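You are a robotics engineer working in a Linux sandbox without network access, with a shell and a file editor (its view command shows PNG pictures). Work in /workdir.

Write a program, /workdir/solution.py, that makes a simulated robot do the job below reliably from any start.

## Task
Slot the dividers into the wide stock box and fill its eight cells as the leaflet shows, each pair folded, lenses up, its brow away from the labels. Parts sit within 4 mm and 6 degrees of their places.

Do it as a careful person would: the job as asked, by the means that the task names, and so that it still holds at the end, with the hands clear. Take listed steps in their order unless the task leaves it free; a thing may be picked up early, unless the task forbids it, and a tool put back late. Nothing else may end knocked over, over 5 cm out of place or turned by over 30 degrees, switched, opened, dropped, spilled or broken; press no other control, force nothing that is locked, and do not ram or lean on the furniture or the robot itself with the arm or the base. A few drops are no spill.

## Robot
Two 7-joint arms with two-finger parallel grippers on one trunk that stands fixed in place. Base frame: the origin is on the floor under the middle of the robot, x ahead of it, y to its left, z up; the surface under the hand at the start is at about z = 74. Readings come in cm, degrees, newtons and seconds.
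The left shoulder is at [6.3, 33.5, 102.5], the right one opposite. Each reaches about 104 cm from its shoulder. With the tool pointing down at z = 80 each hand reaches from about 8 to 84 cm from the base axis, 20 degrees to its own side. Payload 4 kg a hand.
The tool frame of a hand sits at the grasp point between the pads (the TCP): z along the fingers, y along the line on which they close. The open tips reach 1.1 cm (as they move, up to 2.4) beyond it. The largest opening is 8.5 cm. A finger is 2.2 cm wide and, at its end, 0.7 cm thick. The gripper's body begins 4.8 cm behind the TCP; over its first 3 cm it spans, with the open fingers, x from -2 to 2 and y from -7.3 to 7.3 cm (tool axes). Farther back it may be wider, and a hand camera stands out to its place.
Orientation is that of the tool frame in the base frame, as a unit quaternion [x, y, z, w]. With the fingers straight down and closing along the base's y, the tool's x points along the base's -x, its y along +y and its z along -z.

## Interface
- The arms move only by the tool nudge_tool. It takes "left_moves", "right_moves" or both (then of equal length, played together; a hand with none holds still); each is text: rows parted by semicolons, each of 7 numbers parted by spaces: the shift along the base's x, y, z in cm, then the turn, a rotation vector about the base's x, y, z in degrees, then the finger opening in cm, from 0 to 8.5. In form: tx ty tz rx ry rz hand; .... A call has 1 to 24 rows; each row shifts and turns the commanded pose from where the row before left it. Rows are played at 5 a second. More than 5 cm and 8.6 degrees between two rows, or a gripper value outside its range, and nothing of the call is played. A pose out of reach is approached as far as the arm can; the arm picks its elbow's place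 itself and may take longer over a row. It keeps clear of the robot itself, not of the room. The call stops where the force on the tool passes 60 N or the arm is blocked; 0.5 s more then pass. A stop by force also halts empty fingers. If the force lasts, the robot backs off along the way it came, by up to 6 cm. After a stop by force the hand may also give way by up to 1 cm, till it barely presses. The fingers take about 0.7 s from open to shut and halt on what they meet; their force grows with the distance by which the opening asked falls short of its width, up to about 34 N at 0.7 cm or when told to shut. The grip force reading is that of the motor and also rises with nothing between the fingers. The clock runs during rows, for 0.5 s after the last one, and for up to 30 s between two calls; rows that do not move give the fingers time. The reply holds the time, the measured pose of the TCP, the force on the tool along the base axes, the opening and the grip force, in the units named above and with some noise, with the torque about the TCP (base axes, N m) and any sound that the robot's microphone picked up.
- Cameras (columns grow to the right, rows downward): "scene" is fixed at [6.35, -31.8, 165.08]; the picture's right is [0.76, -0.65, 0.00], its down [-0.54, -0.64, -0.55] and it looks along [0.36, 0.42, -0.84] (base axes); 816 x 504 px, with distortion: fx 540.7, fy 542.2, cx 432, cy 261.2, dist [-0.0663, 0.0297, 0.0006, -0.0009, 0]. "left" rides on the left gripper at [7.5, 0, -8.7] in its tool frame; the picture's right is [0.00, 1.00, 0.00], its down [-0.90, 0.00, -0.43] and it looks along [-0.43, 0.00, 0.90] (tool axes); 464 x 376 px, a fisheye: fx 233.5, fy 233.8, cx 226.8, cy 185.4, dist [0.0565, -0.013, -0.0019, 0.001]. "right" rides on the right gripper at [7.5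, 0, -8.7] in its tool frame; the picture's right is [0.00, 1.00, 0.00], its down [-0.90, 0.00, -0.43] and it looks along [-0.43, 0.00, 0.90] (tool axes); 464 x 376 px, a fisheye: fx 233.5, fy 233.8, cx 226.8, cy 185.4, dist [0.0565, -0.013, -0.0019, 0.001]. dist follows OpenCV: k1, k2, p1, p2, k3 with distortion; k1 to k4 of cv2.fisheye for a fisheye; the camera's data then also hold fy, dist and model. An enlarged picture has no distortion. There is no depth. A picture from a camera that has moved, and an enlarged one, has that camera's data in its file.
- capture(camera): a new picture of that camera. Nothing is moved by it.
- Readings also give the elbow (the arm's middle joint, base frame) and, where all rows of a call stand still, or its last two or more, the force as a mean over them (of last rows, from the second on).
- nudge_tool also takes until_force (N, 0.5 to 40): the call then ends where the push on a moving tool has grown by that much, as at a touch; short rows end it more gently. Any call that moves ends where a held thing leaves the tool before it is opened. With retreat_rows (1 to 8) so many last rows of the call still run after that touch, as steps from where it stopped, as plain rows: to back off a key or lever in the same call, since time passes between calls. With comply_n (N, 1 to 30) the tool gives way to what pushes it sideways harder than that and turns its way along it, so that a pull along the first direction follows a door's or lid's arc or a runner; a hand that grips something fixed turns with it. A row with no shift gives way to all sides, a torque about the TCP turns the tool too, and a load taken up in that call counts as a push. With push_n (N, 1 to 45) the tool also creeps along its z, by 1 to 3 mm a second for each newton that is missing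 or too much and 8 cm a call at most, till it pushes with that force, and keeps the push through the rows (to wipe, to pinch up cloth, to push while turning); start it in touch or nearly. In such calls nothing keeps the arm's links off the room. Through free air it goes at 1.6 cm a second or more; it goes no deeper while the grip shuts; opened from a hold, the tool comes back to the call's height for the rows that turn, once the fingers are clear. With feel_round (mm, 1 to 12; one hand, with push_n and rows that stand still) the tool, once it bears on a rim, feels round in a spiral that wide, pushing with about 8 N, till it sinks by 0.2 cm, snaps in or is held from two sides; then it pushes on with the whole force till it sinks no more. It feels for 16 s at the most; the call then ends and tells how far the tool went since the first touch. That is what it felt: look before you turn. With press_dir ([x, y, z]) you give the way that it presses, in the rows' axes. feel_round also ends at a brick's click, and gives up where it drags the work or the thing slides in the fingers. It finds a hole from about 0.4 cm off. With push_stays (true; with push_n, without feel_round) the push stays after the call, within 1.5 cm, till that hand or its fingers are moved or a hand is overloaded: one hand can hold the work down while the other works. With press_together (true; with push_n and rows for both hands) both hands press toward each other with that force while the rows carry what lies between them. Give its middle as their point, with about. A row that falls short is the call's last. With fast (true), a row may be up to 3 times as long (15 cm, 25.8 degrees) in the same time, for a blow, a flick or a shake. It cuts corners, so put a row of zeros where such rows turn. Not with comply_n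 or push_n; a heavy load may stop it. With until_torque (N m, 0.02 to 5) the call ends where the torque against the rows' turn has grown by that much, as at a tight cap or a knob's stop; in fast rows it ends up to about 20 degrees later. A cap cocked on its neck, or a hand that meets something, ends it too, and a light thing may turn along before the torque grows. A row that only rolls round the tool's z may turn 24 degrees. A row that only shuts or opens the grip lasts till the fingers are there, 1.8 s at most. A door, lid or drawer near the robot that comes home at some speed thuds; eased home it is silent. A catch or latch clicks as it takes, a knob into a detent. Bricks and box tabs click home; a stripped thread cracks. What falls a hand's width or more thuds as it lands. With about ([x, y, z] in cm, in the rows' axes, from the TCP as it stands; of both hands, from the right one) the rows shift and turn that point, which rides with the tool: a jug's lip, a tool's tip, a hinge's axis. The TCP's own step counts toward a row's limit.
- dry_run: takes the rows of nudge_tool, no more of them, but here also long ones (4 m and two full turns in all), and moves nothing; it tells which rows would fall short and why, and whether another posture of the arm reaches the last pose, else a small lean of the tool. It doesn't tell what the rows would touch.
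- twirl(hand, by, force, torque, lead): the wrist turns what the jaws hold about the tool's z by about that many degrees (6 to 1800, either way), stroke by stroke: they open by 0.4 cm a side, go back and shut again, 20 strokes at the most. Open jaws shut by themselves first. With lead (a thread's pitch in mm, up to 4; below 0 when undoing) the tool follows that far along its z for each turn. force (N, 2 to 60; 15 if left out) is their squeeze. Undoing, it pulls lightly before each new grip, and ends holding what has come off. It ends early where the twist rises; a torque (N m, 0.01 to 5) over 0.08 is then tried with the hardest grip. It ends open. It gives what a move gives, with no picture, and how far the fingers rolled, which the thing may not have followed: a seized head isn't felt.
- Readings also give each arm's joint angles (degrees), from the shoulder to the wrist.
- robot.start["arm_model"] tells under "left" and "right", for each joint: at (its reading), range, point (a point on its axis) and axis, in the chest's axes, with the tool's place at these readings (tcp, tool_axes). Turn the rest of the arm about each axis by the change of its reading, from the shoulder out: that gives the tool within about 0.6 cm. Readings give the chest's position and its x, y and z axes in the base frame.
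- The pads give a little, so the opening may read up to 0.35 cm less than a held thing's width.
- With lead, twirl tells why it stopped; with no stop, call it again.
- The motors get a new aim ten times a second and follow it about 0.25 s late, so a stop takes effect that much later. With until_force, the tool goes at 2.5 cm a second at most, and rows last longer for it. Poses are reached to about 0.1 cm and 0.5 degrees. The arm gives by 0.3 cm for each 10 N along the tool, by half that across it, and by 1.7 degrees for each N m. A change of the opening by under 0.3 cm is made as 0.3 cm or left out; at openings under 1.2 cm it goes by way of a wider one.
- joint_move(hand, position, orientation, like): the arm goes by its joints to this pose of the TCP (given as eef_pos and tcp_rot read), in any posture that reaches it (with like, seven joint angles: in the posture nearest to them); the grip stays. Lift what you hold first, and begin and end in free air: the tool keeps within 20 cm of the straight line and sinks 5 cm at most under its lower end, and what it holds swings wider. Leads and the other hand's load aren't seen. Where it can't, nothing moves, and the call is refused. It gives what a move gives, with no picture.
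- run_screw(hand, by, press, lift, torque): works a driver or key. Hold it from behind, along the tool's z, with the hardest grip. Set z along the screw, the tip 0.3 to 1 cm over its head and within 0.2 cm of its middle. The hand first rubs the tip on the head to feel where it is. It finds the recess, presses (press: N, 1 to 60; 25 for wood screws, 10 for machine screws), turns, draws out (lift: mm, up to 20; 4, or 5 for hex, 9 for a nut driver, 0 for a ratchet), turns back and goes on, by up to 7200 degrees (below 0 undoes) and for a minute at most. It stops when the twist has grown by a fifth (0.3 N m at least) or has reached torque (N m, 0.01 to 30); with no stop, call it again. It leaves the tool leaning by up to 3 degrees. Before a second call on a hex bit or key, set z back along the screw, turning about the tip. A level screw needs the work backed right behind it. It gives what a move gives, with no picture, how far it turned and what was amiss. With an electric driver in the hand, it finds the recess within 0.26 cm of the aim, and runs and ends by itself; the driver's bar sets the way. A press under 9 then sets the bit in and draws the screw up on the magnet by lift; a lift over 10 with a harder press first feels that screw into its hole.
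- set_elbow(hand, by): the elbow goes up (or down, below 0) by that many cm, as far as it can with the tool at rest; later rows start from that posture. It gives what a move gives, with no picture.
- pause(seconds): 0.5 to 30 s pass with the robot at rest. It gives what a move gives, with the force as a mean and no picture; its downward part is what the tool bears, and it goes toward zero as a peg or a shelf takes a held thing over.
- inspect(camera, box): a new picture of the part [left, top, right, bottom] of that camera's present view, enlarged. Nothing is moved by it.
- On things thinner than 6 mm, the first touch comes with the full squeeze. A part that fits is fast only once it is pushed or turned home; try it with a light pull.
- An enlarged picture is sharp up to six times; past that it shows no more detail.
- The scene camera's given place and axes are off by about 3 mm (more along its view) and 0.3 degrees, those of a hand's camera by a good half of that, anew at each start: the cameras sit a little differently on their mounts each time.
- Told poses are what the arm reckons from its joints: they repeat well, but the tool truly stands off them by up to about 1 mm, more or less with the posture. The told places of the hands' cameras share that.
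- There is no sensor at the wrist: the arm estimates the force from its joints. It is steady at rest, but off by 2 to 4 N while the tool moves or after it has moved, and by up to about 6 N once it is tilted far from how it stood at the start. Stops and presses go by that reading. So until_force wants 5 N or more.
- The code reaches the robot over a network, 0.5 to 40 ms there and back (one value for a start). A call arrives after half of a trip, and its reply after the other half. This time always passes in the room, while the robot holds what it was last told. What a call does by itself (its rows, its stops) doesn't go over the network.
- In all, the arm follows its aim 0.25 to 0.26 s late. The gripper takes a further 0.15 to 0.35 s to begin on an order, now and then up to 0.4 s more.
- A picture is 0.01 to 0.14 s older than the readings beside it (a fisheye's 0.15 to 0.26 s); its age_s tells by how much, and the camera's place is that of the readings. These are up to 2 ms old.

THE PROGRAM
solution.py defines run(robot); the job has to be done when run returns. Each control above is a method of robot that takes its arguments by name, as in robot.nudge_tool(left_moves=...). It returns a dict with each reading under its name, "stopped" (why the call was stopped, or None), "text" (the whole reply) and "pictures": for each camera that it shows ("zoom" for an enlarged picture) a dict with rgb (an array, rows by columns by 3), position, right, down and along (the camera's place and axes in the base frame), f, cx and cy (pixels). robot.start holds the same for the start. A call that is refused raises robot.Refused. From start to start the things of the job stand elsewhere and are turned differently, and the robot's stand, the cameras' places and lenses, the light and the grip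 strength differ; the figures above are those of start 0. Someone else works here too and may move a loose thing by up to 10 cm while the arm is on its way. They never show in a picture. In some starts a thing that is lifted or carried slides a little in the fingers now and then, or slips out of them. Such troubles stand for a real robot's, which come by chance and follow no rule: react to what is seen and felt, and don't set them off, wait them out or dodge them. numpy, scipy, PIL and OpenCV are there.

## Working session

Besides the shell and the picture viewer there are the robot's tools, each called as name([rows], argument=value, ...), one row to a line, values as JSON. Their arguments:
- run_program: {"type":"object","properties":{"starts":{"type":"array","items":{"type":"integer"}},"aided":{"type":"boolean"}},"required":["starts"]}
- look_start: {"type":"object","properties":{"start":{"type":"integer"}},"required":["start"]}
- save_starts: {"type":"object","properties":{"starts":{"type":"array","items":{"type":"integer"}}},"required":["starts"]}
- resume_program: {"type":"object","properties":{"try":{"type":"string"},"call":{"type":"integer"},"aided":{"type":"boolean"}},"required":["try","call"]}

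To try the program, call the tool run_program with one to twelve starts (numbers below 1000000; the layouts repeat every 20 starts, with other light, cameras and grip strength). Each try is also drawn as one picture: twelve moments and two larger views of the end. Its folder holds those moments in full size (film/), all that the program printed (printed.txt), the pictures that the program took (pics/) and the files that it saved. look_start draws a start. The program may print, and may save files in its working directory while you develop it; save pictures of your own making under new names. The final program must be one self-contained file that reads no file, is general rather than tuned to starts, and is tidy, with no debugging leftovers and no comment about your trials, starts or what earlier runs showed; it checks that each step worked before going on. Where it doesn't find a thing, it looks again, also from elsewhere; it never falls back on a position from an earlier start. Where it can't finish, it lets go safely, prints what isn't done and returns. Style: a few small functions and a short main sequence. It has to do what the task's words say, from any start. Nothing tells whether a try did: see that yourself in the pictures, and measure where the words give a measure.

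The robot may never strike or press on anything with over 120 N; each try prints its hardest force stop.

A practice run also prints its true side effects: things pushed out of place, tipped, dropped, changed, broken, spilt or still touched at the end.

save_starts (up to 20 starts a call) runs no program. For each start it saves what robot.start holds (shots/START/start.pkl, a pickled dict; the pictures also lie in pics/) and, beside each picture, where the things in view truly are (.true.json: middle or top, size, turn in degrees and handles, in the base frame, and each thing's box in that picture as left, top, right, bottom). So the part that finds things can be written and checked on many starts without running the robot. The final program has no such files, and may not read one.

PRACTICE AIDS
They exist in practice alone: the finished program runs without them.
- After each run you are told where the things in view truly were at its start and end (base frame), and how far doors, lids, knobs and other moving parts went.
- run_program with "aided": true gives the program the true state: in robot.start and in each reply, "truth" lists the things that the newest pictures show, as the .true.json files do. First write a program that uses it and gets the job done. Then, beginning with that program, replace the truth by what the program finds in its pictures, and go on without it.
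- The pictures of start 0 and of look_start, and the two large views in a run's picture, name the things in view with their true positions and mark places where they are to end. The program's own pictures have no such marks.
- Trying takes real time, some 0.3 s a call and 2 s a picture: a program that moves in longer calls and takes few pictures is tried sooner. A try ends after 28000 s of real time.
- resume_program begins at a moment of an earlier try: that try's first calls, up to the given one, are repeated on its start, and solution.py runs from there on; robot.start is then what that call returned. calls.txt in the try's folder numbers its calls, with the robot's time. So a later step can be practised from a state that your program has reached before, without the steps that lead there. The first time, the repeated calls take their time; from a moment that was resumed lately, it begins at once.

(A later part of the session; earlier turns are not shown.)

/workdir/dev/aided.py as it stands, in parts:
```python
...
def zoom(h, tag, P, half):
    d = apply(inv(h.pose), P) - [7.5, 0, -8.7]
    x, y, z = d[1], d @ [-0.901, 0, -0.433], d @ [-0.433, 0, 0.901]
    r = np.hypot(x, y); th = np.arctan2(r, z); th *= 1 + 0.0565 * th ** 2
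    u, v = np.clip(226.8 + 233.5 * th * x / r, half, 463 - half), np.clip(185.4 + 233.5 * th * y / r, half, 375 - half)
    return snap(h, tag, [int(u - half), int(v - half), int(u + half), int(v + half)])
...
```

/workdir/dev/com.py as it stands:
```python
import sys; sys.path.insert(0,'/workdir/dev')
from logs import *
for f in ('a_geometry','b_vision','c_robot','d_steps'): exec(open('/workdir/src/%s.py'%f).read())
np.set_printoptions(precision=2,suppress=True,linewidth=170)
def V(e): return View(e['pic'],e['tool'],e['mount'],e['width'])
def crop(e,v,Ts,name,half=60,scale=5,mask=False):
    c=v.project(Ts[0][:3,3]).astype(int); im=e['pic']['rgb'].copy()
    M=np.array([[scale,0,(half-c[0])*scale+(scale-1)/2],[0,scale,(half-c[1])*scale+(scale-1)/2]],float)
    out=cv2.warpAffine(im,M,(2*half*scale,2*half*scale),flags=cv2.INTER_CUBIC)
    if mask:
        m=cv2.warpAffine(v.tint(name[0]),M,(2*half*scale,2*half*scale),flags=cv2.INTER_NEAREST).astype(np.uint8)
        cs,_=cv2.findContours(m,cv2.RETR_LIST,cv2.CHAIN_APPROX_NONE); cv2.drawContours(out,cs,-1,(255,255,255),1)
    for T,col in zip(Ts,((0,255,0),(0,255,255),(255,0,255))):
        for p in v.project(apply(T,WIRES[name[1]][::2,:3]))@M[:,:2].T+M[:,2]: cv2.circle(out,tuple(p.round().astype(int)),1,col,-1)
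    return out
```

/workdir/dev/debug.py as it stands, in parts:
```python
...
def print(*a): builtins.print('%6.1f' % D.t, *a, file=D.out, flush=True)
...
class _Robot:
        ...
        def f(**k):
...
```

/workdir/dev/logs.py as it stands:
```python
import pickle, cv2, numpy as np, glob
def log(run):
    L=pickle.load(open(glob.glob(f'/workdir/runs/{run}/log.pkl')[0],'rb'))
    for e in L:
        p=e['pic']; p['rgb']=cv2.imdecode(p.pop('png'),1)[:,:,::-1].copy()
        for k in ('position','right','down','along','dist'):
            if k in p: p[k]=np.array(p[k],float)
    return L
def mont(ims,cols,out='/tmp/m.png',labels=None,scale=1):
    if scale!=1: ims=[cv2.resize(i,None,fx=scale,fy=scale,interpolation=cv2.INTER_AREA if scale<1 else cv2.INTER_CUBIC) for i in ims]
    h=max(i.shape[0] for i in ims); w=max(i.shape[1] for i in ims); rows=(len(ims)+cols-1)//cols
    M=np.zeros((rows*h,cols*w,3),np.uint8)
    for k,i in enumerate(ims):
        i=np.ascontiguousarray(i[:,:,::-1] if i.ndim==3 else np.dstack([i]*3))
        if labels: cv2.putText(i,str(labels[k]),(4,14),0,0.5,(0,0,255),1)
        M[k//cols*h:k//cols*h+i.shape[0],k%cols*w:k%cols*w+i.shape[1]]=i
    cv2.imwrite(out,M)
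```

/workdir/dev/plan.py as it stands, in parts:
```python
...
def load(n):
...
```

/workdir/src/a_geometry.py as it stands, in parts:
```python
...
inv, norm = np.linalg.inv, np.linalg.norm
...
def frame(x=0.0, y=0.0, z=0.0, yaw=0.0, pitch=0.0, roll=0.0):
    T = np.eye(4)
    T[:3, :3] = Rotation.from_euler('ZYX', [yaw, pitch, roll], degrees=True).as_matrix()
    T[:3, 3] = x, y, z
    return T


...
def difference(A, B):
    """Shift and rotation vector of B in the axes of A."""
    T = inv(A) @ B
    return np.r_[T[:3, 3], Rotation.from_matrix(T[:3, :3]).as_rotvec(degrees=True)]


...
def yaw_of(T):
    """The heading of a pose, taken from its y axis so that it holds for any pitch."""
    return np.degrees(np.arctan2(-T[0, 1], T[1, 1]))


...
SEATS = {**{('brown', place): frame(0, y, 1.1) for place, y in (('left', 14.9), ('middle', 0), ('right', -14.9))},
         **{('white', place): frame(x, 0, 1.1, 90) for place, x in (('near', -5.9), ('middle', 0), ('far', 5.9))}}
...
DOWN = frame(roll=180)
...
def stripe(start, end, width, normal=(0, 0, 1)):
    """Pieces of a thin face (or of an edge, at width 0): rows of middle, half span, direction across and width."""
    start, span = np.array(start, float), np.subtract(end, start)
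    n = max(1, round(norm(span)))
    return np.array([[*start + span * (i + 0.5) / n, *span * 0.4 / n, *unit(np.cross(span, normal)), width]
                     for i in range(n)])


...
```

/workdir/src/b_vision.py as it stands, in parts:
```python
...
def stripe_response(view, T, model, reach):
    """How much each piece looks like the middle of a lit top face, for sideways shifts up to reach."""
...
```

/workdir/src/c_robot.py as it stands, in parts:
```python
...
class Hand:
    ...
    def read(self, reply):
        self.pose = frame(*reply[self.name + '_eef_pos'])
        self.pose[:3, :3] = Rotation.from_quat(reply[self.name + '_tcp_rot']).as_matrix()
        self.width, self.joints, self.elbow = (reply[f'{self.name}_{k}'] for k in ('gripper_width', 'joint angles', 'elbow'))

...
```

```bash
cd /workdir; for r in 003 004 005; do ls runs/${r}_start3/pics | grep -c zoom.png; done; ls dev | tr '\n' ' '; grep -B6 -A6 'divider: it did not go down' runs/017_start38/out.txt | cut -c1-170 | head -50; python - <<'E'
import cv2,glob,numpy as np
fs=sorted(glob.glob('/workdir/runs/00[345]_start3/pics/*zoom.png'))
print(len(fs))
ims=[cv2.putText(cv2.resize(cv2.imread(f),(240,180)),f[-30:-27]+f[-26:-25]+':'+f[-12:-9],(3,14),0,0.45,(0,0,255),1) for f in fs[:48]]
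while len(ims)%6: ims.append(ims[0]*0)
cv2.imwrite('/tmp/m.png',np.vstack([np.hstack(ims[i:i+6]) for i in range(0,len(ims),6)]))
print([f[14:17]+':'+f[-12:-9] for f in fs])
E
```

```text
6
9
23
aided.py brief.sh build.sh cal.pkl cdata.pkl cdata.py com.py core.py debug.py dv.py e1.py gdata.pkl gdata.py geo.py gl.py gmodel.pkl gmodel2.pkl lib0.py logs.py mont.py pdata.pkl pdata.py plan.py s1.py s2.py show.py t1.py t10.py t11.py t12.py t13.py t14.py t15.py t16.py t17.py t18.py t19.py t2.py t20.py t21.py t22.py t23.py t24.py t25.py t26.py t27.py t28.py t29.py t3.py t30.py t31.py t32.py t4.py t5.py t6.py t7.py t8.py t9.py vis.py  258.9     set_elbow right [13 56 -38 57 21 66 48] -> [24 51 -8 58 -6 64 63]
 262.6     ends [0.00 0.24 0.00 0.06] True
 262.6   divider at [21.20 4.47 0.69] yaw 90.0 pitch 0.0 from rough [4.56 -0.04 -0.00] err [-4.54 0.02 0.09] true top 79.1 tilt 0 box 
 274.8     stop call 193 right [45.9, 6.05, 81.91] F [-1.1, -0.3, 2.1] w 0.26 row 12 (right hand): the force on the tool change
 276.1     stop call 194 right [45.9, 6.06, 81.91] F [-2.0, -0.8, 1.8] w 0.26 row 3 (right hand): the force on the tool changed
 276.1     feel left 2.27 w 0.26
 276.1 far white divider: it did not go down
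 282.8     stop call 197 right [61.45, 10.38, 80.57] F [-1.8, 0.0, 2.6] w 0.26 row 10 (right hand): the force on the tool change
 283.9     stop call 198 right [61.48, 10.4, 80.58] F [-1.8, -0.4, 3.1] w 0.26 row 2 (right hand): the force on the tool changed
 283.9     feel left 1.17 w 0.26
 290.1   plan right yaw 0 grasp [-2.82 0.00 0.32]
 295.7     ends [0.00 0.10 -0.00 -0.20] True
 295.7   divider at [21.20 5.87 0.69] yaw 89.9 pitch 0.0 from rough [1.34 0.09 0.00] err [-5.98 -0.07 0.09] true top 79.1 tilt 0 box 
 308.3     stop call 214 right [45.88, 6.1, 81.86] F [-0.3, 0.0, 2.1] w 0.26 row 12 (right hand): the force on the tool change
 309.5     stop call 215 right [45.95, 6.08, 81.85] F [-0.4, -1.0, 1.5] w 0.26 row 3 (right hand): the force on the tool changed
 309.5     feel left 2.29 w 0.26
 309.5 far white divider: it did not go down
 316.4     stop call 218 right [61.34, 11.7, 79.88] F [-2.5, -0.8, 2.7] w 0.26 row 10 (right hand): the force on the tool change
 317.2     SHORT right [61.38 11.77 79.89] [61.27 11.79 79.33] [28 64 -17 50 4 59 54] [67 34 56 59]
 317.2     feel left 0.56 w 0.33
 320.8     SHORT right [61.20 10.77 87.24] [61.35 10.72 87.75] [27 59 -18 46 3 68 54] [68 33 57 68]
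 324.0   plan right yaw 0 grasp [-2.82 0.00 0.32]
 329.6     ends [-0.01 0.88 0.01 -0.42] False
38
['003:001', '003:002', '003:003', '003:004', '003:005', '003:006', '004:003', '004:007', '004:009', '004:011', '004:014', '004:016', '004:018', '004:022', '004:024', '005:004', '005:005', '005:006', '005:007', '005:008', '005:009', '005:010', '005:012', '005:013', '005:015', '005:016', '005:019', '005:021', '005:022', '005:023', '005:024', '005:025', '005:030', '005:031', '005:032', '005:034', '005:037', '005:038']
```

View /tmp/m.png

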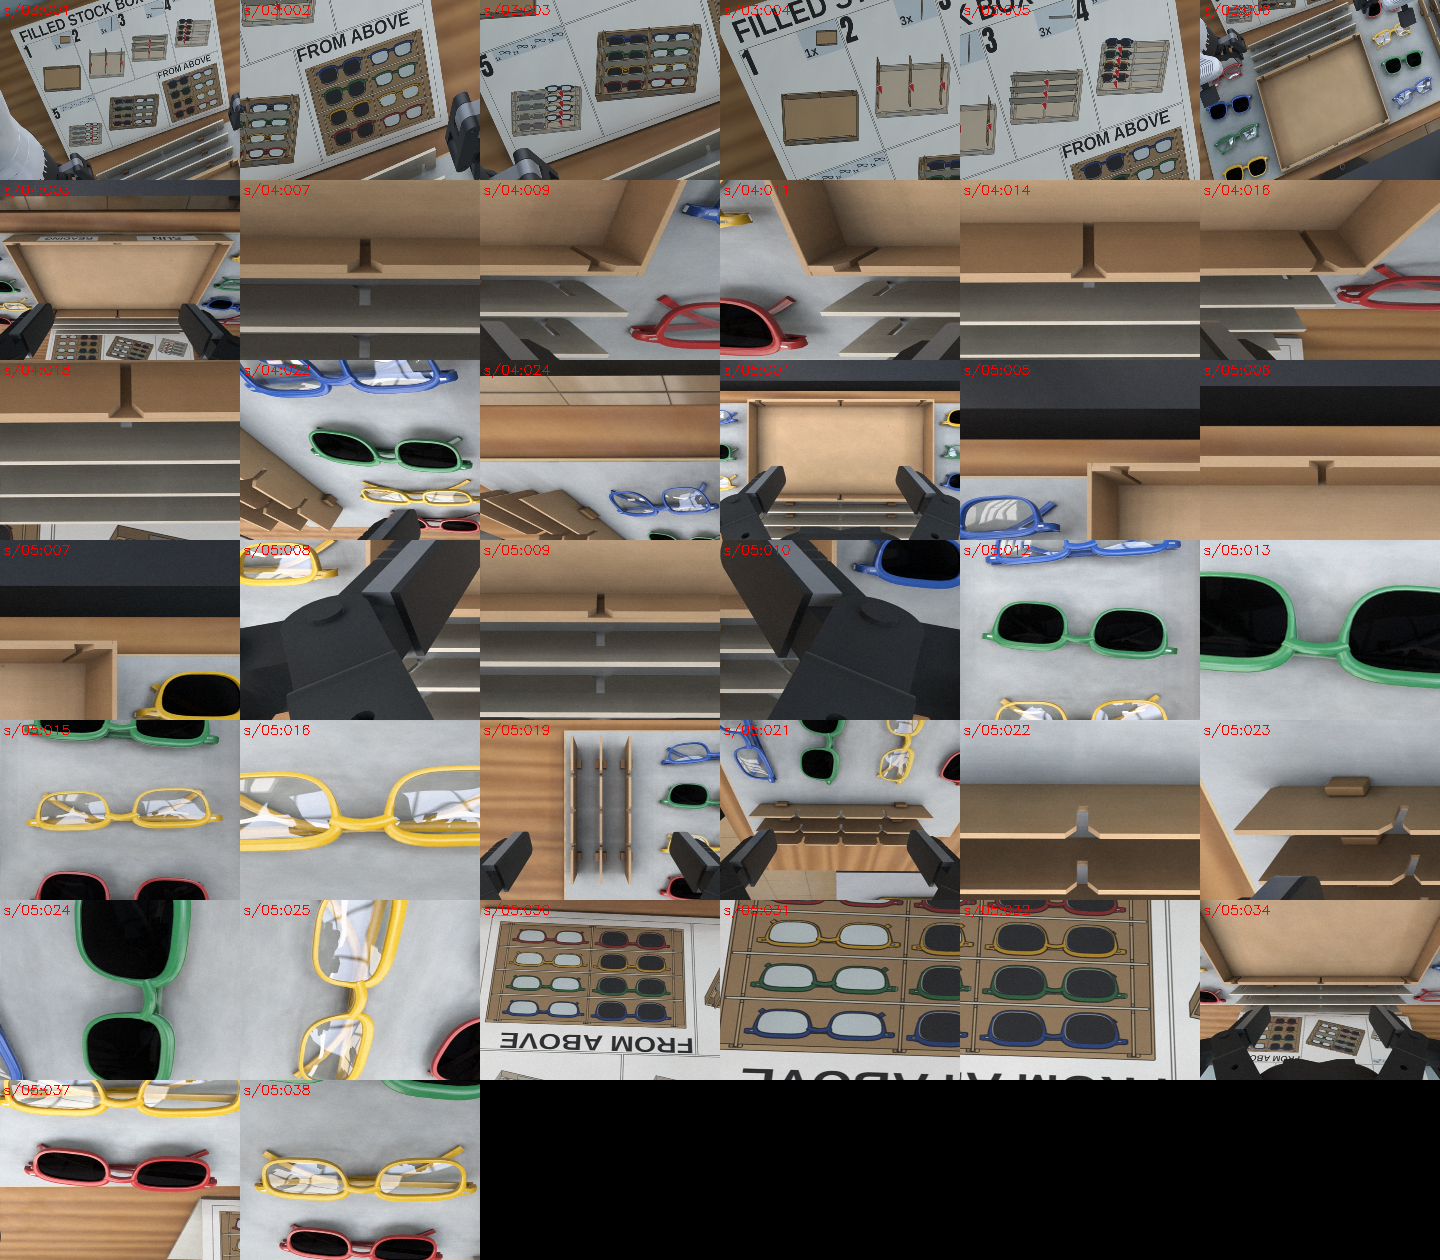

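```bash
cd /workdir; cat dev/show.py; python - <<'E'
exec(open('/workdir/dev/com.py').read())
L=log('019_start71')
for i,e in enumerate(L[23:56],23):
    print(i,e['tag'],np.round((e['tool']@e['mount'])[:3,3]),[(t['name'][:5],t['centre'],t['yaw'],t['tilt']) for t in e['truth'] if t['name'] in('wide stock box','brown divider') and t['centre'][2]>78])
E
python dev/show.py 3 1 019_start71:23,25,26,27,28,49
```

```text
import sys; sys.path.insert(0,'/workdir/dev')
from logs import *
ims=[];lab=[];cache={}
cols,scale=int(sys.argv[1]),float(sys.argv[2])
for a in sys.argv[3:]:
    r,i=a.split(':')
    if r not in cache: cache[r]=log(r)
    for k in i.split(','):
        e=cache[r][int(k)]; ims.append(e['pic']['rgb']); lab.append('%s %s %s'%(r,k,e['tag']))
mont(ims,cols,labels=lab,scale=scale)
23 insert_divider [60. 14. 98.] [('brown', [55.4, 14.1, 84.8], 0.0, 0)]
24 recover [ 56.  14. 102.] [('brown', [57.8, -11.5, 79.8], 0.0, 7), ('brown', [57.6, -26.4, 82.5], 0.0, 9)]
25 locate_divider [ 70. -18.  99.] [('brown', [57.8, -11.5, 79.8], 0.0, 7), ('brown', [57.6, -26.4, 82.5], 0.0, 9), ('wide ', [57.6, -26.5, 80.4], -90.0, 5)]
26 locate_divider [ 58. -28.  99.] [('brown', [57.8, -11.5, 79.8], 0.0, 7), ('brown', [57.6, -26.4, 82.5], 0.0, 9), ('wide ', [57.6, -26.5, 80.4], -90.0, 5)]
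27 locate_divider [ 70. -20.  98.] [('brown', [57.8, -11.5, 79.8], 0.0, 7), ('brown', [57.6, -26.4, 82.5], 0.0, 9), ('wide ', [57.6, -26.5, 80.4], -90.0, 5)]
28 locate_divider [ 58. -28.  98.] [('brown', [57.8, -11.5, 79.8], 0.0, 7), ('brown', [57.6, -26.4, 82.5], 0.0, 9), ('wide ', [57.6, -26.5, 80.4], -90.0, 5)]
29 locate_divider [ 70. -16. 102.] [('brown', [57.8, -11.5, 79.8], 0.0, 7), ('brown', [57.6, -26.4, 82.5], 0.0, 9), ('wide ', [57.6, -26.5, 80.4], -90.0, 5)]
30 locate_divider [ 58. -28. 102.] [('brown', [57.8, -11.5, 79.8], 0.0, 7), ('brown', [57.6, -26.4, 82.5], 0.0, 9), ('wide ', [57.6, -26.5, 80.4], -90.0, 5)]
31 recover [ 56.  14. 102.] [('brown', [57.8, -11.5, 79.8], 0.0, 7), ('brown', [57.6, -26.4, 82.5], 0.0, 9)]
32 locate_divider [ 70. -22.  99.] [('brown', [57.8, -11.5, 79.8], 0.0, 7), ('brown', [57.6, -26.4, 82.5], 0.0, 9), ('wide ', [57.6, -26.5, 80.4], -90.0, 5)]
33 locate_divider [ 58. -32.  99.] [('brown', [57.8, -11.5, 79.8], 0.0, 7), ('brown', [57.6, -26.4, 82.5], 0.0, 9), ('wide ', [57.6, -26.5, 80.4], -90.0, 5)]
34 locate_divider [ 70. -24.  98.] [('brown', [57.8, -11.5, 79.8], 0.0, 7), ('brown', [57.6, -26.4, 82.5], 0.0, 9), ('wide ', [57.6, -26.5, 80.4], -90.0, 5)]
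35 locate_divider [ 58. -32.  98.] [('brown', [57.8, -11.5, 79.8], 0.0, 7), ('brown', [57.6, -26.4, 82.5], 0.0, 9), ('wide ', [57.6, -26.5, 80.4], -90.0, 5)]
36 locate_divider [ 70. -20. 102.] [('brown', [57.8, -11.5, 79.8], 0.0, 7), ('brown', [57.6, -26.4, 82.5], 0.0, 9), ('wide ', [57.6, -26.5, 80.4], -90.0, 5)]
37 locate_divider [ 58. -32. 102.] [('brown', [57.8, -11.5, 79.8], 0.0, 7), ('brown', [57.6, -26.4, 82.5], 0.0, 9), ('wide ', [57.6, -26.5, 80.4], -90.0, 5)]
38 recover [ 56.  14. 102.] [('brown', [57.8, -11.5, 79.8], 0.0, 7), ('brown', [57.6, -26.4, 82.5], 0.0, 9)]
39 survey [ 62.  41. 102.] [('brown', [57.8, -11.5, 79.8], 0.0, 7), ('brown', [57.6, -26.4, 82.5], 0.0, 9)]
40 survey [ 62.  56. 102.] [('brown', [57.8, -11.5, 79.8], 0.0, 7), ('brown', [57.6, -26.4, 82.5], 0.0, 9), ('wide ', [57.6, -26.5, 80.4], -90.0, 5)]
41 survey [ 76.  56. 102.] [('brown', [57.8, -11.5, 79.8], 0.0, 7), ('brown', [57.6, -26.4, 82.5], 0.0, 9), ('wide ', [57.6, -26.5, 80.4], -90.0, 5)]
42 survey [ 76.  41. 102.] [('brown', [57.8, -11.5, 79.8], 0.0, 7), ('brown', [57.6, -26.4, 82.5], 0.0, 9)]
43 survey [ 76.  13. 102.] [('brown', [57.8, -11.5, 79.8], 0.0, 7), ('brown', [57.6, -26.4, 82.5], 0.0, 9), ('wide ', [57.6, -26.5, 80.4], -90.0, 5)]
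44 survey [ 62.  13. 102.] [('brown', [57.8, -11.5, 79.8], 0.0, 7), ('brown', [57.6, -26.4, 82.5], 0.0, 9), ('wide ', [57.6, -26.5, 80.4], -90.0, 5)]
45 survey [ 61. -15. 102.] [('brown', [57.8, -11.5, 79.8], 0.0, 7), ('brown', [57.6, -26.4, 82.5], 0.0, 9), ('wide ', [57.6, -26.5, 80.4], -90.0, 5)]
46 survey [ 75. -15. 102.] [('brown', [57.8, -11.5, 79.8], 0.0, 7), ('brown', [57.6, -26.4, 82.5], 0.0, 9)]
47 survey [ 75. -28. 102.] [('brown', [57.8, -11.5, 79.8], 0.0, 7), ('brown', [57.6, -26.4, 82.5], 0.0, 9), ('wide ', [57.6, -26.5, 80.4], -90.0, 5)]
48 survey [ 61. -28. 102.] [('brown', [57.8, -11.5, 79.8], 0.0, 7), ('brown', [57.6, -26.4, 82.5], 0.0, 9), ('wide ', [57.6, -26.5, 80.4], -90.0, 5)]
49 locate_divider [70. -1. 99.] [('brown', [57.8, -11.5, 79.8], 0.0, 7), ('brown', [57.6, -26.4, 82.5], 0.0, 9)]
50 locate_divider [ 58. -11.  99.] [('brown', [57.8, -11.5, 79.8], 0.0, 7), ('brown', [57.6, -26.4, 82.5], 0.0, 9)]
51 insert_divider [60. 14. 99.] [('brown', [55.4, 14.2, 85.5], 0.0, 0), ('brown', [57.7, -25.9, 82.5], 0.0, 9)]
52 locate_divider [56. 24. 99.] [('brown', [57.7, -25.9, 82.5], 0.0, 9), ('wide ', [57.7, -26.2, 80.4], -91.0, 5)]
53 locate_divider [56. 14. 99.] [('brown', [57.7, -25.9, 82.5], 0.0, 9), ('wide ', [57.7, -26.2, 80.4], -91.0, 5)]
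54 locate_divider [73.  1. 99.] [('brown', [57.7, -25.9, 82.5], 0.0, 9)]
55 locate_divider [67. -9. 99.] [('brown', [57.7, -25.9, 82.5], 0.0, 9)]
```

View /tmp/m.png

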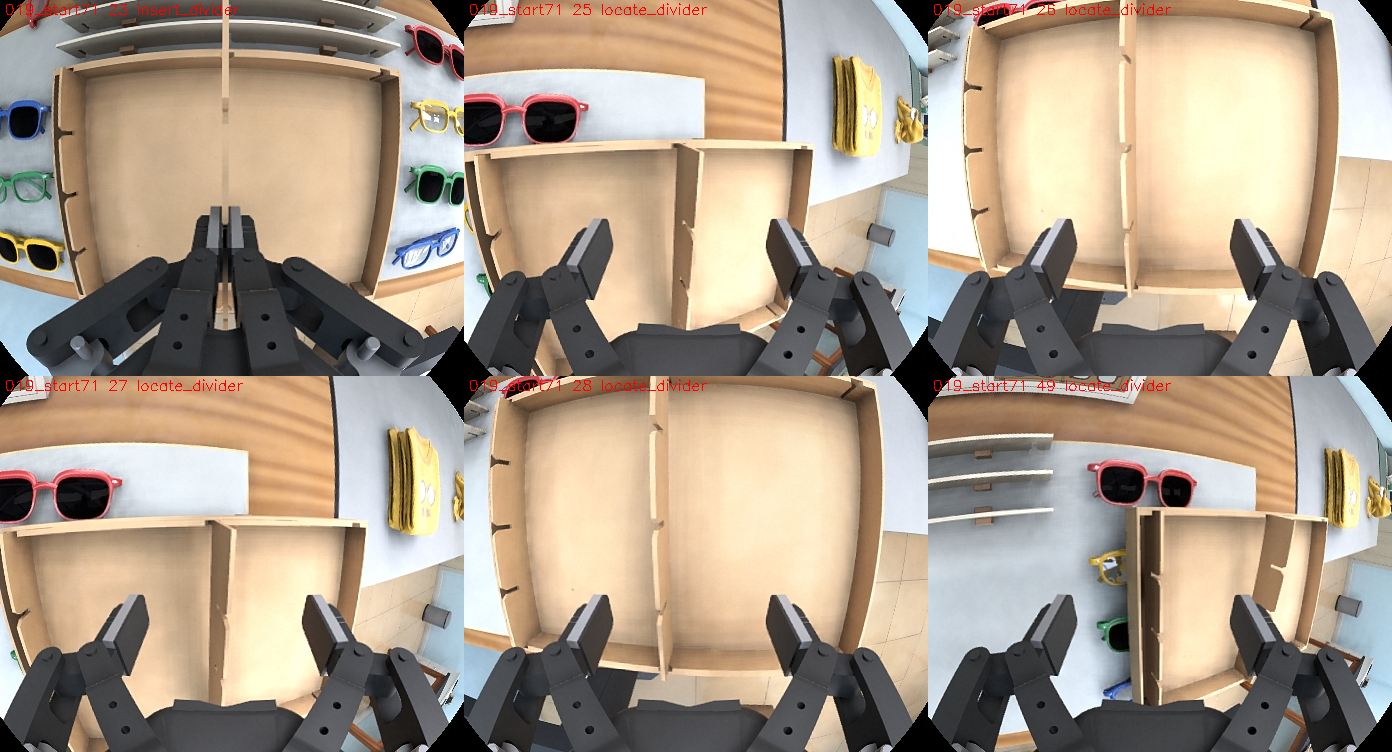

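```bash
cd /workdir; python - <<'E'
exec(open('/workdir/dev/com.py').read())
L=log('019_start71')
ims=[]
for i,(x,y) in ((26,(203,275)),(28,(200,290)),(26,(200,35)),(25,(222,160)),(27,(222,160)),(23,(226,60))):
    im=L[i]['pic']['rgb'][max(y-35,0):y+35,x-35:x+35]
    ims.append(cv2.resize(im,(420,420),interpolation=cv2.INTER_CUBIC))
mont(ims,3)
E
```

```text
(no output)
```

View /tmp/m.png

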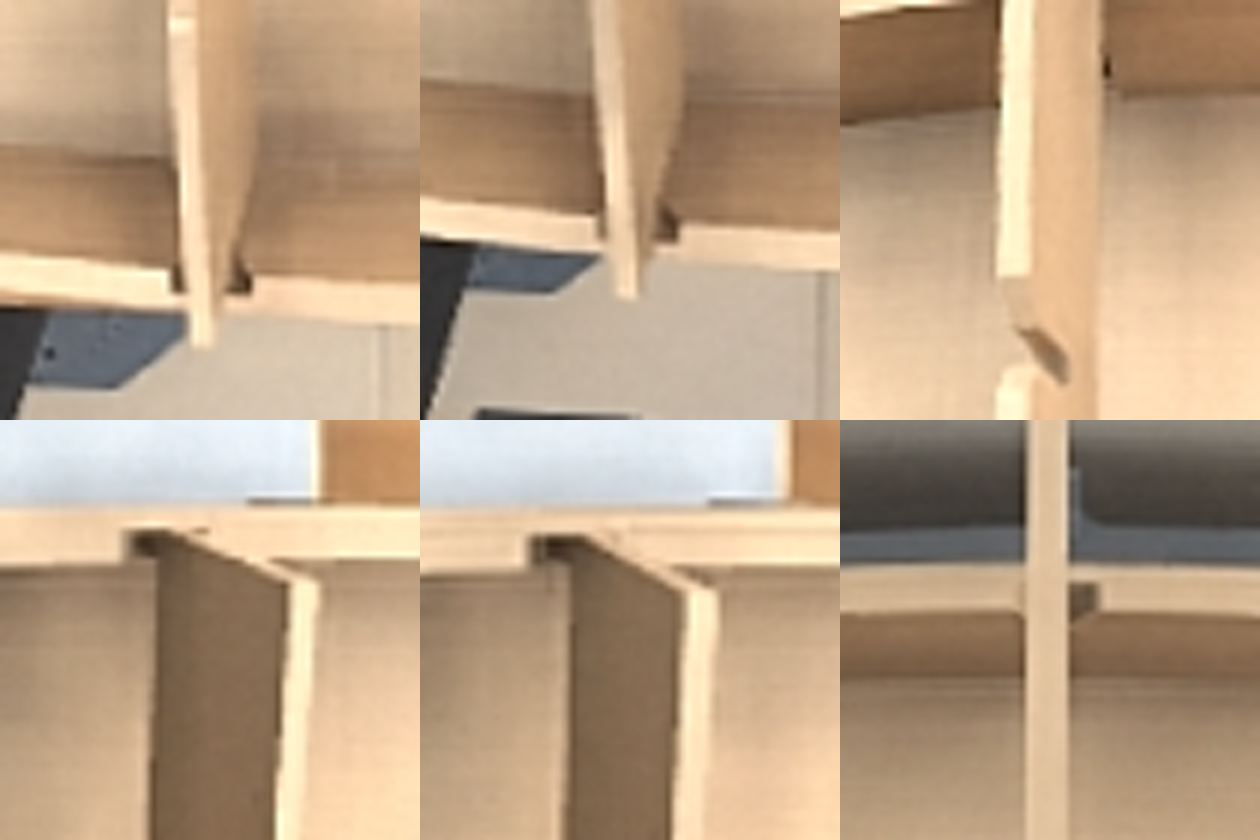

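```bash
cd /workdir; cat > dev/t33.py <<'E'
exec(open('/workdir/dev/com.py').read())
import pickle,glob,os
for r in sorted(glob.glob('/workdir/runs/01[89]_*')):
    r=os.path.basename(r); L=log(r); J={j[0]:j for j in pickle.load(open(f'/workdir/runs/{r}/joints.pkl','rb'))}
    for i,e in enumerate(L[:-1]):
        if e['tag']!='insert_divider' or (r=='019_start71' and i>25): continue
        kind,_,place=e['cur'].split(); box=L[i+1]['box']; seat=box@SEATS[kind,place]
        j=J[e['call']+2]; P=frame(*j[3]); P[:3,:3]=Rotation.from_quat(j[4]).as_matrix()
        E=inv(seat)@P
        yaw=(yaw_of(E@DOWN)+90)%180-90; roll=np.degrees(np.arcsin(E[2,1]))
        # in-hand: the top edge as the camera sees it
        v=V(e); tool=e['tool']; v.clear[:]=1
        top=tool@frame(z=0.4)@DOWN
        top=frame(*top[:3,3],yaw_of(tool@DOWN)); top[:3,:3]=np.transpose([np.cross(tool[:3,1],[0,0,1]),tool[:3,1],np.cross(np.cross(tool[:3,1],[0,0,1]),tool[:3,1])])
        m=stripe([3,0,0],[12,0,0],0.3); resp,sh=stripe_response(v,top,m,0.5)
        ys=np.array([np.average(sh,weights=np.maximum(x-0.7*x.max(),0)+1e-9) for x in resp])
        tb=[t for t in L[i+1]['truth']+L[i+2]['truth']+L[i+3]['truth'] if t['name']=='wide stock box']
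        print(r,e['cur'].ljust(21),e['hand'][0],'hand y %5.2f yaw %5.2f roll %5.2f'%(E[1,3],yaw,roll),'seen',ys[[0,3,6,8]],'box step',difference(e['box'],box)[[0,1,5]], 'w',e['width'])
E
python dev/t33.py
```

```text
018_start40 brown divider left    r hand y -0.05 yaw  0.08 roll  0.35 seen [ 0.04 -0.46 -0.43  0.  ] box step [0.07 0.04 0.02] w 0.29
018_start40 brown divider middle  r hand y  0.05 yaw -0.18 roll -0.24 seen [-0.01 -0.01 -0.47 -0.29] box step [-0.02  0.16  0.15] w 0.29
018_start40 brown divider right   r hand y -0.03 yaw  0.25 roll -0.23 seen [-0.2  -0.01 -0.31 -0.48] box step [-0.06  0.05  0.08] w 0.29
018_start40 white divider near    l hand y -0.06 yaw -0.05 roll -0.05 seen [-0.03 -0.35 -0.1   0.  ] box step [-0.08 -0.09 -0.19] w 0.29
018_start40 white divider middle  l hand y -0.02 yaw  0.26 roll  0.34 seen [-0.06 -0.28 -0.46  0.  ] box step [-0.02 -0.08 -0.2 ] w 0.29
018_start40 white divider far     r hand y  0.03 yaw -0.04 roll -0.19 seen [0.03 0.43 0.49 0.  ] box step [-0.08  0.09  0.26] w 0.29
018_start42 brown divider left    r hand y  0.03 yaw  0.12 roll  0.23 seen [ 0.03 -0.02 -0.45 -0.41] box step [-0.03  0.1  -0.1 ] w 0.29
018_start42 brown divider middle  r hand y  0.01 yaw  0.07 roll  0.12 seen [-0.04 -0.02 -0.49 -0.48] box step [-0.12  0.1  -0.05] w 0.29
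018_start42 brown divider right   r hand y  0.02 yaw  0.02 roll -0.33 seen [-0.01 -0.02 -0.49 -0.33] box step [-0.19  0.1   0.19] w 0.29
018_start42 white divider near    l hand y -0.01 yaw -0.51 roll -0.10 seen [ 0.09 -0.06  0.28 -0.22] box step [-0.01 -0.03 -0.18] w 0.29
018_start42 white divider middle  l hand y -0.02 yaw  0.18 roll -0.02 seen [-0.19  0.41  0.12  0.  ] box step [-0.04 -0.06 -0.17] w 0.29
018_start42 white divider far     l hand y  0.06 yaw -0.13 roll -0.12 seen [-0.12  0.42  0.3   0.  ] box step [-0.05 -0.07  0.15] w 0.29
018_start44 brown divider left    r hand y  0.08 yaw  0.23 roll -0.29 seen [-0.1  -0.41 -0.35  0.  ] box step [ 0.37 -0.01 -0.07] w 0.28
018_start44 brown divider middle  r hand y  0.05 yaw -0.03 roll -0.16 seen [-0.01 -0.34 -0.37  0.  ] box step [-0.03  0.15 -0.1 ] w 0.28
018_start44 brown divider right   r hand y  0.02 yaw -0.24 roll -0.01 seen [ 0.17 -0.05 -0.42 -0.37] box step [-0.05  0.26  0.05] w 0.28
018_start44 white divider near    r hand y -0.12 yaw -0.14 roll -0.13 seen [-0.04  0.18 -0.13  0.  ] box step [-0.01  0.13 -0.02] w 0.28
018_start44 white divider middle  r hand y  0.00 yaw -0.04 roll  0.25 seen [-0.02  0.25 -0.49  0.  ] box step [-0.03 -0.    0.13] w 0.28
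018_start44 white divider far     r hand y  0.03 yaw -0.15 roll -0.16 seen [-0.05  0.31  0.16  0.  ] box step [-0.14 -0.08  0.25] w 0.28
018_start51 brown divider left    r hand y  0.02 yaw -0.35 roll -0.27 seen [ 0.01 -0.32 -0.47  0.  ] box step [-0.05  0.02  0.  ] w 0.29
018_start51 brown divider middle  r hand y -0.02 yaw -0.00 roll -0.36 seen [-0.17 -0.37 -0.35  0.  ] box step [ 0.12 -0.07  0.22] w 0.29
018_start51 brown divider right   r hand y -0.05 yaw  0.15 roll -0.35 seen [-0.31 -0.4  -0.4   0.  ] box step [ 0.07 -0.05  0.04] w 0.29
018_start51 white divider near    l hand y -0.01 yaw  0.30 roll -0.15 seen [-0.1   0.39  0.43  0.  ] box step [-0.    0.12  0.15] w 0.29
018_start51 white divider middle  l hand y -0.13 yaw  0.29 roll -0.08 seen [-0.11  0.41  0.47  0.  ] box step [-0.11  0.04  0.  ] w 0.29
018_start51 white divider far     l hand y -0.04 yaw  0.10 roll -0.09 seen [0.03 0.41 0.   0.  ] box step [-0.14 -0.08 -0.08] w 0.29
018_start57 brown divider left    r hand y -0.05 yaw  0.08 roll  0.34 seen [ 0.05  0.   -0.49 -0.19] box step [ 0.  0. -0.] w 0.28
018_start57 brown divider middle  r hand y  0.07 yaw -0.05 roll -0.45 seen [-0.33  0.01  0.07  0.41] box step [ 0.09 -0.14  0.11] w 0.28
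018_start57 brown divider right   r hand y  0.05 yaw -0.06 roll  0.12 seen [-0.04  0.01  0.29  0.39] box step [-0.01 -0.08  0.01] w 0.28
018_start57 white divider near    r hand y  0.02 yaw  0.13 roll  0.23 seen [-0.08  0.47  0.31  0.  ] box step [-0.01 -0.1   0.02] w 0.28
018_start57 white divider middle  r hand y -0.01 yaw  0.06 roll  0.12 seen [-0.09  0.42  0.36  0.  ] box step [0.01 0.06 0.02] w 0.28
018_start57 white divider far     r hand y  0.04 yaw  0.08 roll  0.04 seen [-0.1   0.44  0.44  0.  ] box step [-0.  0. -0.] w 0.28
018_start58 brown divider left    r hand y -0.10 yaw  0.19 roll  0.23 seen [-0.12 -0.   -0.32 -0.36] box step [-0.1   0.15 -0.1 ] w 0.29
018_start58 brown divider middle  r hand y  0.02 yaw -0.32 roll  0.11 seen [-0.31 -0.   -0.45 -0.07] box step [-0.07  0.17  0.09] w 0.29
018_start58 brown divider right   r hand y -0.04 yaw  0.17 roll  0.12 seen [-0.25 -0.   -0.27 -0.2 ] box step [-0.04 -0.16  0.15] w 0.29
018_start58 white divider near    l hand y -0.06 yaw  0.09 roll -0.28 seen [ 0.15 -0.21 -0.4   0.  ] box step [-0.05 -0.05 -0.  ] w 0.29
018_start58 white divider middle  l hand y  0.10 yaw  0.57 roll -0.33 seen [ 0.13 -0.35 -0.28  0.  ] box step [-0.12  0.03 -0.1 ] w 0.29
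018_start58 white divider far     l hand y -0.10 yaw  0.19 roll  0.15 seen [ 0.27 -0.13 -0.31  0.  ] box step [-0.11  0.03 -0.26] w 0.29
019_start60 brown divider left    r hand y  0.06 yaw -0.07 roll  0.10 seen [-0.18 -0.39  0.27  0.  ] box step [ 0.18 -0.03 -0.04] w 0.27
019_start60 brown divider middle  r hand y -0.01 yaw  0.19 roll  0.12 seen [-0.18 -0.01 -0.08 -0.47] box step [0.08 0.08 0.28] w 0.27
019_start60 brown divider right   r hand y -0.13 yaw  0.53 roll -0.29 seen [-0.32 -0.01 -0.36 -0.22] box step [ 0.01 -0.08  0.08] w 0.27
019_start60 white divider near    l hand y  0.01 yaw  0.42 roll -0.29 seen [-0.02 -0.47 -0.4   0.  ] box step [-0.06 -0.09  0.03] w 0.27
019_start60 white divider middle  l hand y -0.01 yaw  0.26 roll -0.04 seen [-0.   -0.43 -0.27  0.  ] box step [-0.02  0.07  0.01] w 0.27
019_start60 white divider far     l hand y  0.01 yaw  0.02 roll  0.67 seen [ 0.01 -0.48 -0.38  0.  ] box step [-0.06 -0.01  0.05] w 0.27
019_start63 brown divider left    r hand y  0.03 yaw  0.19 roll  0.23 seen [ 0.06 -0.03 -0.45 -0.39] box step [ 0.01 -0.17 -0.1 ] w 0.29
019_start63 brown divider middle  r hand y  0.04 yaw  0.19 roll  0.36 seen [-0.03 -0.03 -0.45 -0.4 ] box step [-0.03  0.09  0.08] w 0.29
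019_start63 brown divider right   r hand y  0.06 yaw  0.43 roll  0.14 seen [-0.3  -0.03 -0.45 -0.24] box step [ 0.1  -0.12  0.05] w 0.29
019_start63 white divider near    l hand y -0.00 yaw -0.23 roll -0.43 seen [-0.1   0.45  0.36  0.  ] box step [-0.01 -0.02  0.  ] w 0.29
019_start63 white divider middle  l hand y  0.00 yaw -0.24 roll -0.29 seen [-0.12  0.32  0.39  0.  ] box step [ 0.01  0.01 -0.05] w 0.29
019_start63 white divider far     l hand y  0.02 yaw  0.36 roll  0.53 seen [-0.09  0.39  0.4   0.  ] box step [ 0.05 -0.02 -0.41] w 0.29
019_start68 brown divider left    r hand y -0.04 yaw -0.57 roll  0.31 seen [ 0.14  0.   -0.42 -0.36] box step [ 0.14  0.12 -0.08] w 0.27
019_start68 brown divider middle  r hand y -0.02 yaw -0.10 roll  0.54 seen [-0.29 -0.01 -0.11 -0.24] box step [0.03 0.2  0.06] w 0.27
019_start68 brown divider right   r hand y -0.03 yaw -0.10 roll -0.27 seen [-0.02 -0.   -0.44 -0.05] box step [ 0.   -0.09  0.01] w 0.27
019_start68 white divider near    l hand y -0.06 yaw -0.10 roll  0.22 seen [-0.04  0.46  0.35  0.  ] box step [-0.11 -0.13 -0.24] w 0.27
019_start68 white divider middle  l hand y  0.02 yaw -0.09 roll  0.12 seen [-0.01  0.32  0.4   0.  ] box step [-0.15 -0.08 -0.25] w 0.27
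019_start68 white divider far     l hand y  0.06 yaw -0.06 roll -0.01 seen [-0.    0.43  0.44  0.  ] box step [-0.07 -0.05 -0.02] w 0.27
019_start69 brown divider left    r hand y -0.02 yaw -0.26 roll -0.03 seen [ 0.21 -0.47 -0.42  0.  ] box step [ 0.14  0.01 -0.03] w 0.29
019_start69 brown divider middle  r hand y  0.00 yaw -0.06 roll -0.12 seen [-0.19 -0.01 -0.17 -0.24] box step [ 0.02 -0.02  0.08] w 0.29
019_start69 brown divider right   r hand y -0.00 yaw  0.24 roll -0.09 seen [-0.04 -0.44 -0.38  0.  ] box step [-0.01 -0.1   0.02] w 0.29
019_start69 white divider near    r hand y -0.09 yaw -0.14 roll  0.14 seen [-0.12  0.06  0.28  0.  ] box step [-0.02  0.17  0.33] w 0.29
019_start69 white divider middle  r hand y -0.04 yaw -0.08 roll -0.23 seen [-0.09  0.28  0.15  0.  ] box step [-0.05  0.01 -0.12] w 0.29
019_start69 white divider far     r hand y -0.02 yaw  0.03 roll  0.42 seen [-0.11  0.07  0.22  0.  ] box step [ 0.08  0.12 -0.03] w 0.29
019_start71 brown divider left    r hand y  0.08 yaw -0.17 roll -0.15 seen [-0.12 -0.39 -0.47  0.  ] box step [ 0.1   0.01 -0.45] w 0.28
019_start71 brown divider middle  r hand y  0.01 yaw  0.24 roll -0.13 seen [-0.12 -0.45 -0.45  0.  ] box step [ 0.14  0.11 -0.09] w 0.28
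019_start77 brown divider left    r hand y -0.04 yaw -0.33 roll  0.23 seen [ 0.07 -0.02 -0.44 -0.46] box step [ 0.24 -0.11  0.23] w 0.29
019_start77 brown divider middle  r hand y -0.03 yaw -0.25 roll  0.46 seen [ 0.05 -0.02 -0.47 -0.47] box step [0.11 0.07 0.27] w 0.29
019_start77 brown divider right   r hand y  0.07 yaw  0.23 roll  0.24 seen [ 0.11 -0.02 -0.48 -0.49] box step [-0.1  -0.05 -0.09] w 0.29
019_start77 white divider near    r hand y  0.01 yaw  0.10 roll  0.35 seen [-0.    0.02 -0.42  0.  ] box step [0.02 0.15 0.17] w 0.29
019_start77 white divider middle  r hand y -0.00 yaw  0.08 roll  0.00 seen [-0.    0.05 -0.47  0.  ] box step [-0.   -0.03  0.11] w 0.29
019_start77 white divider far     r hand y -0.05 yaw  0.11 roll -0.32 seen [-0.01  0.02 -0.23  0.  ] box step [0.06 0.   0.01] w 0.29
```

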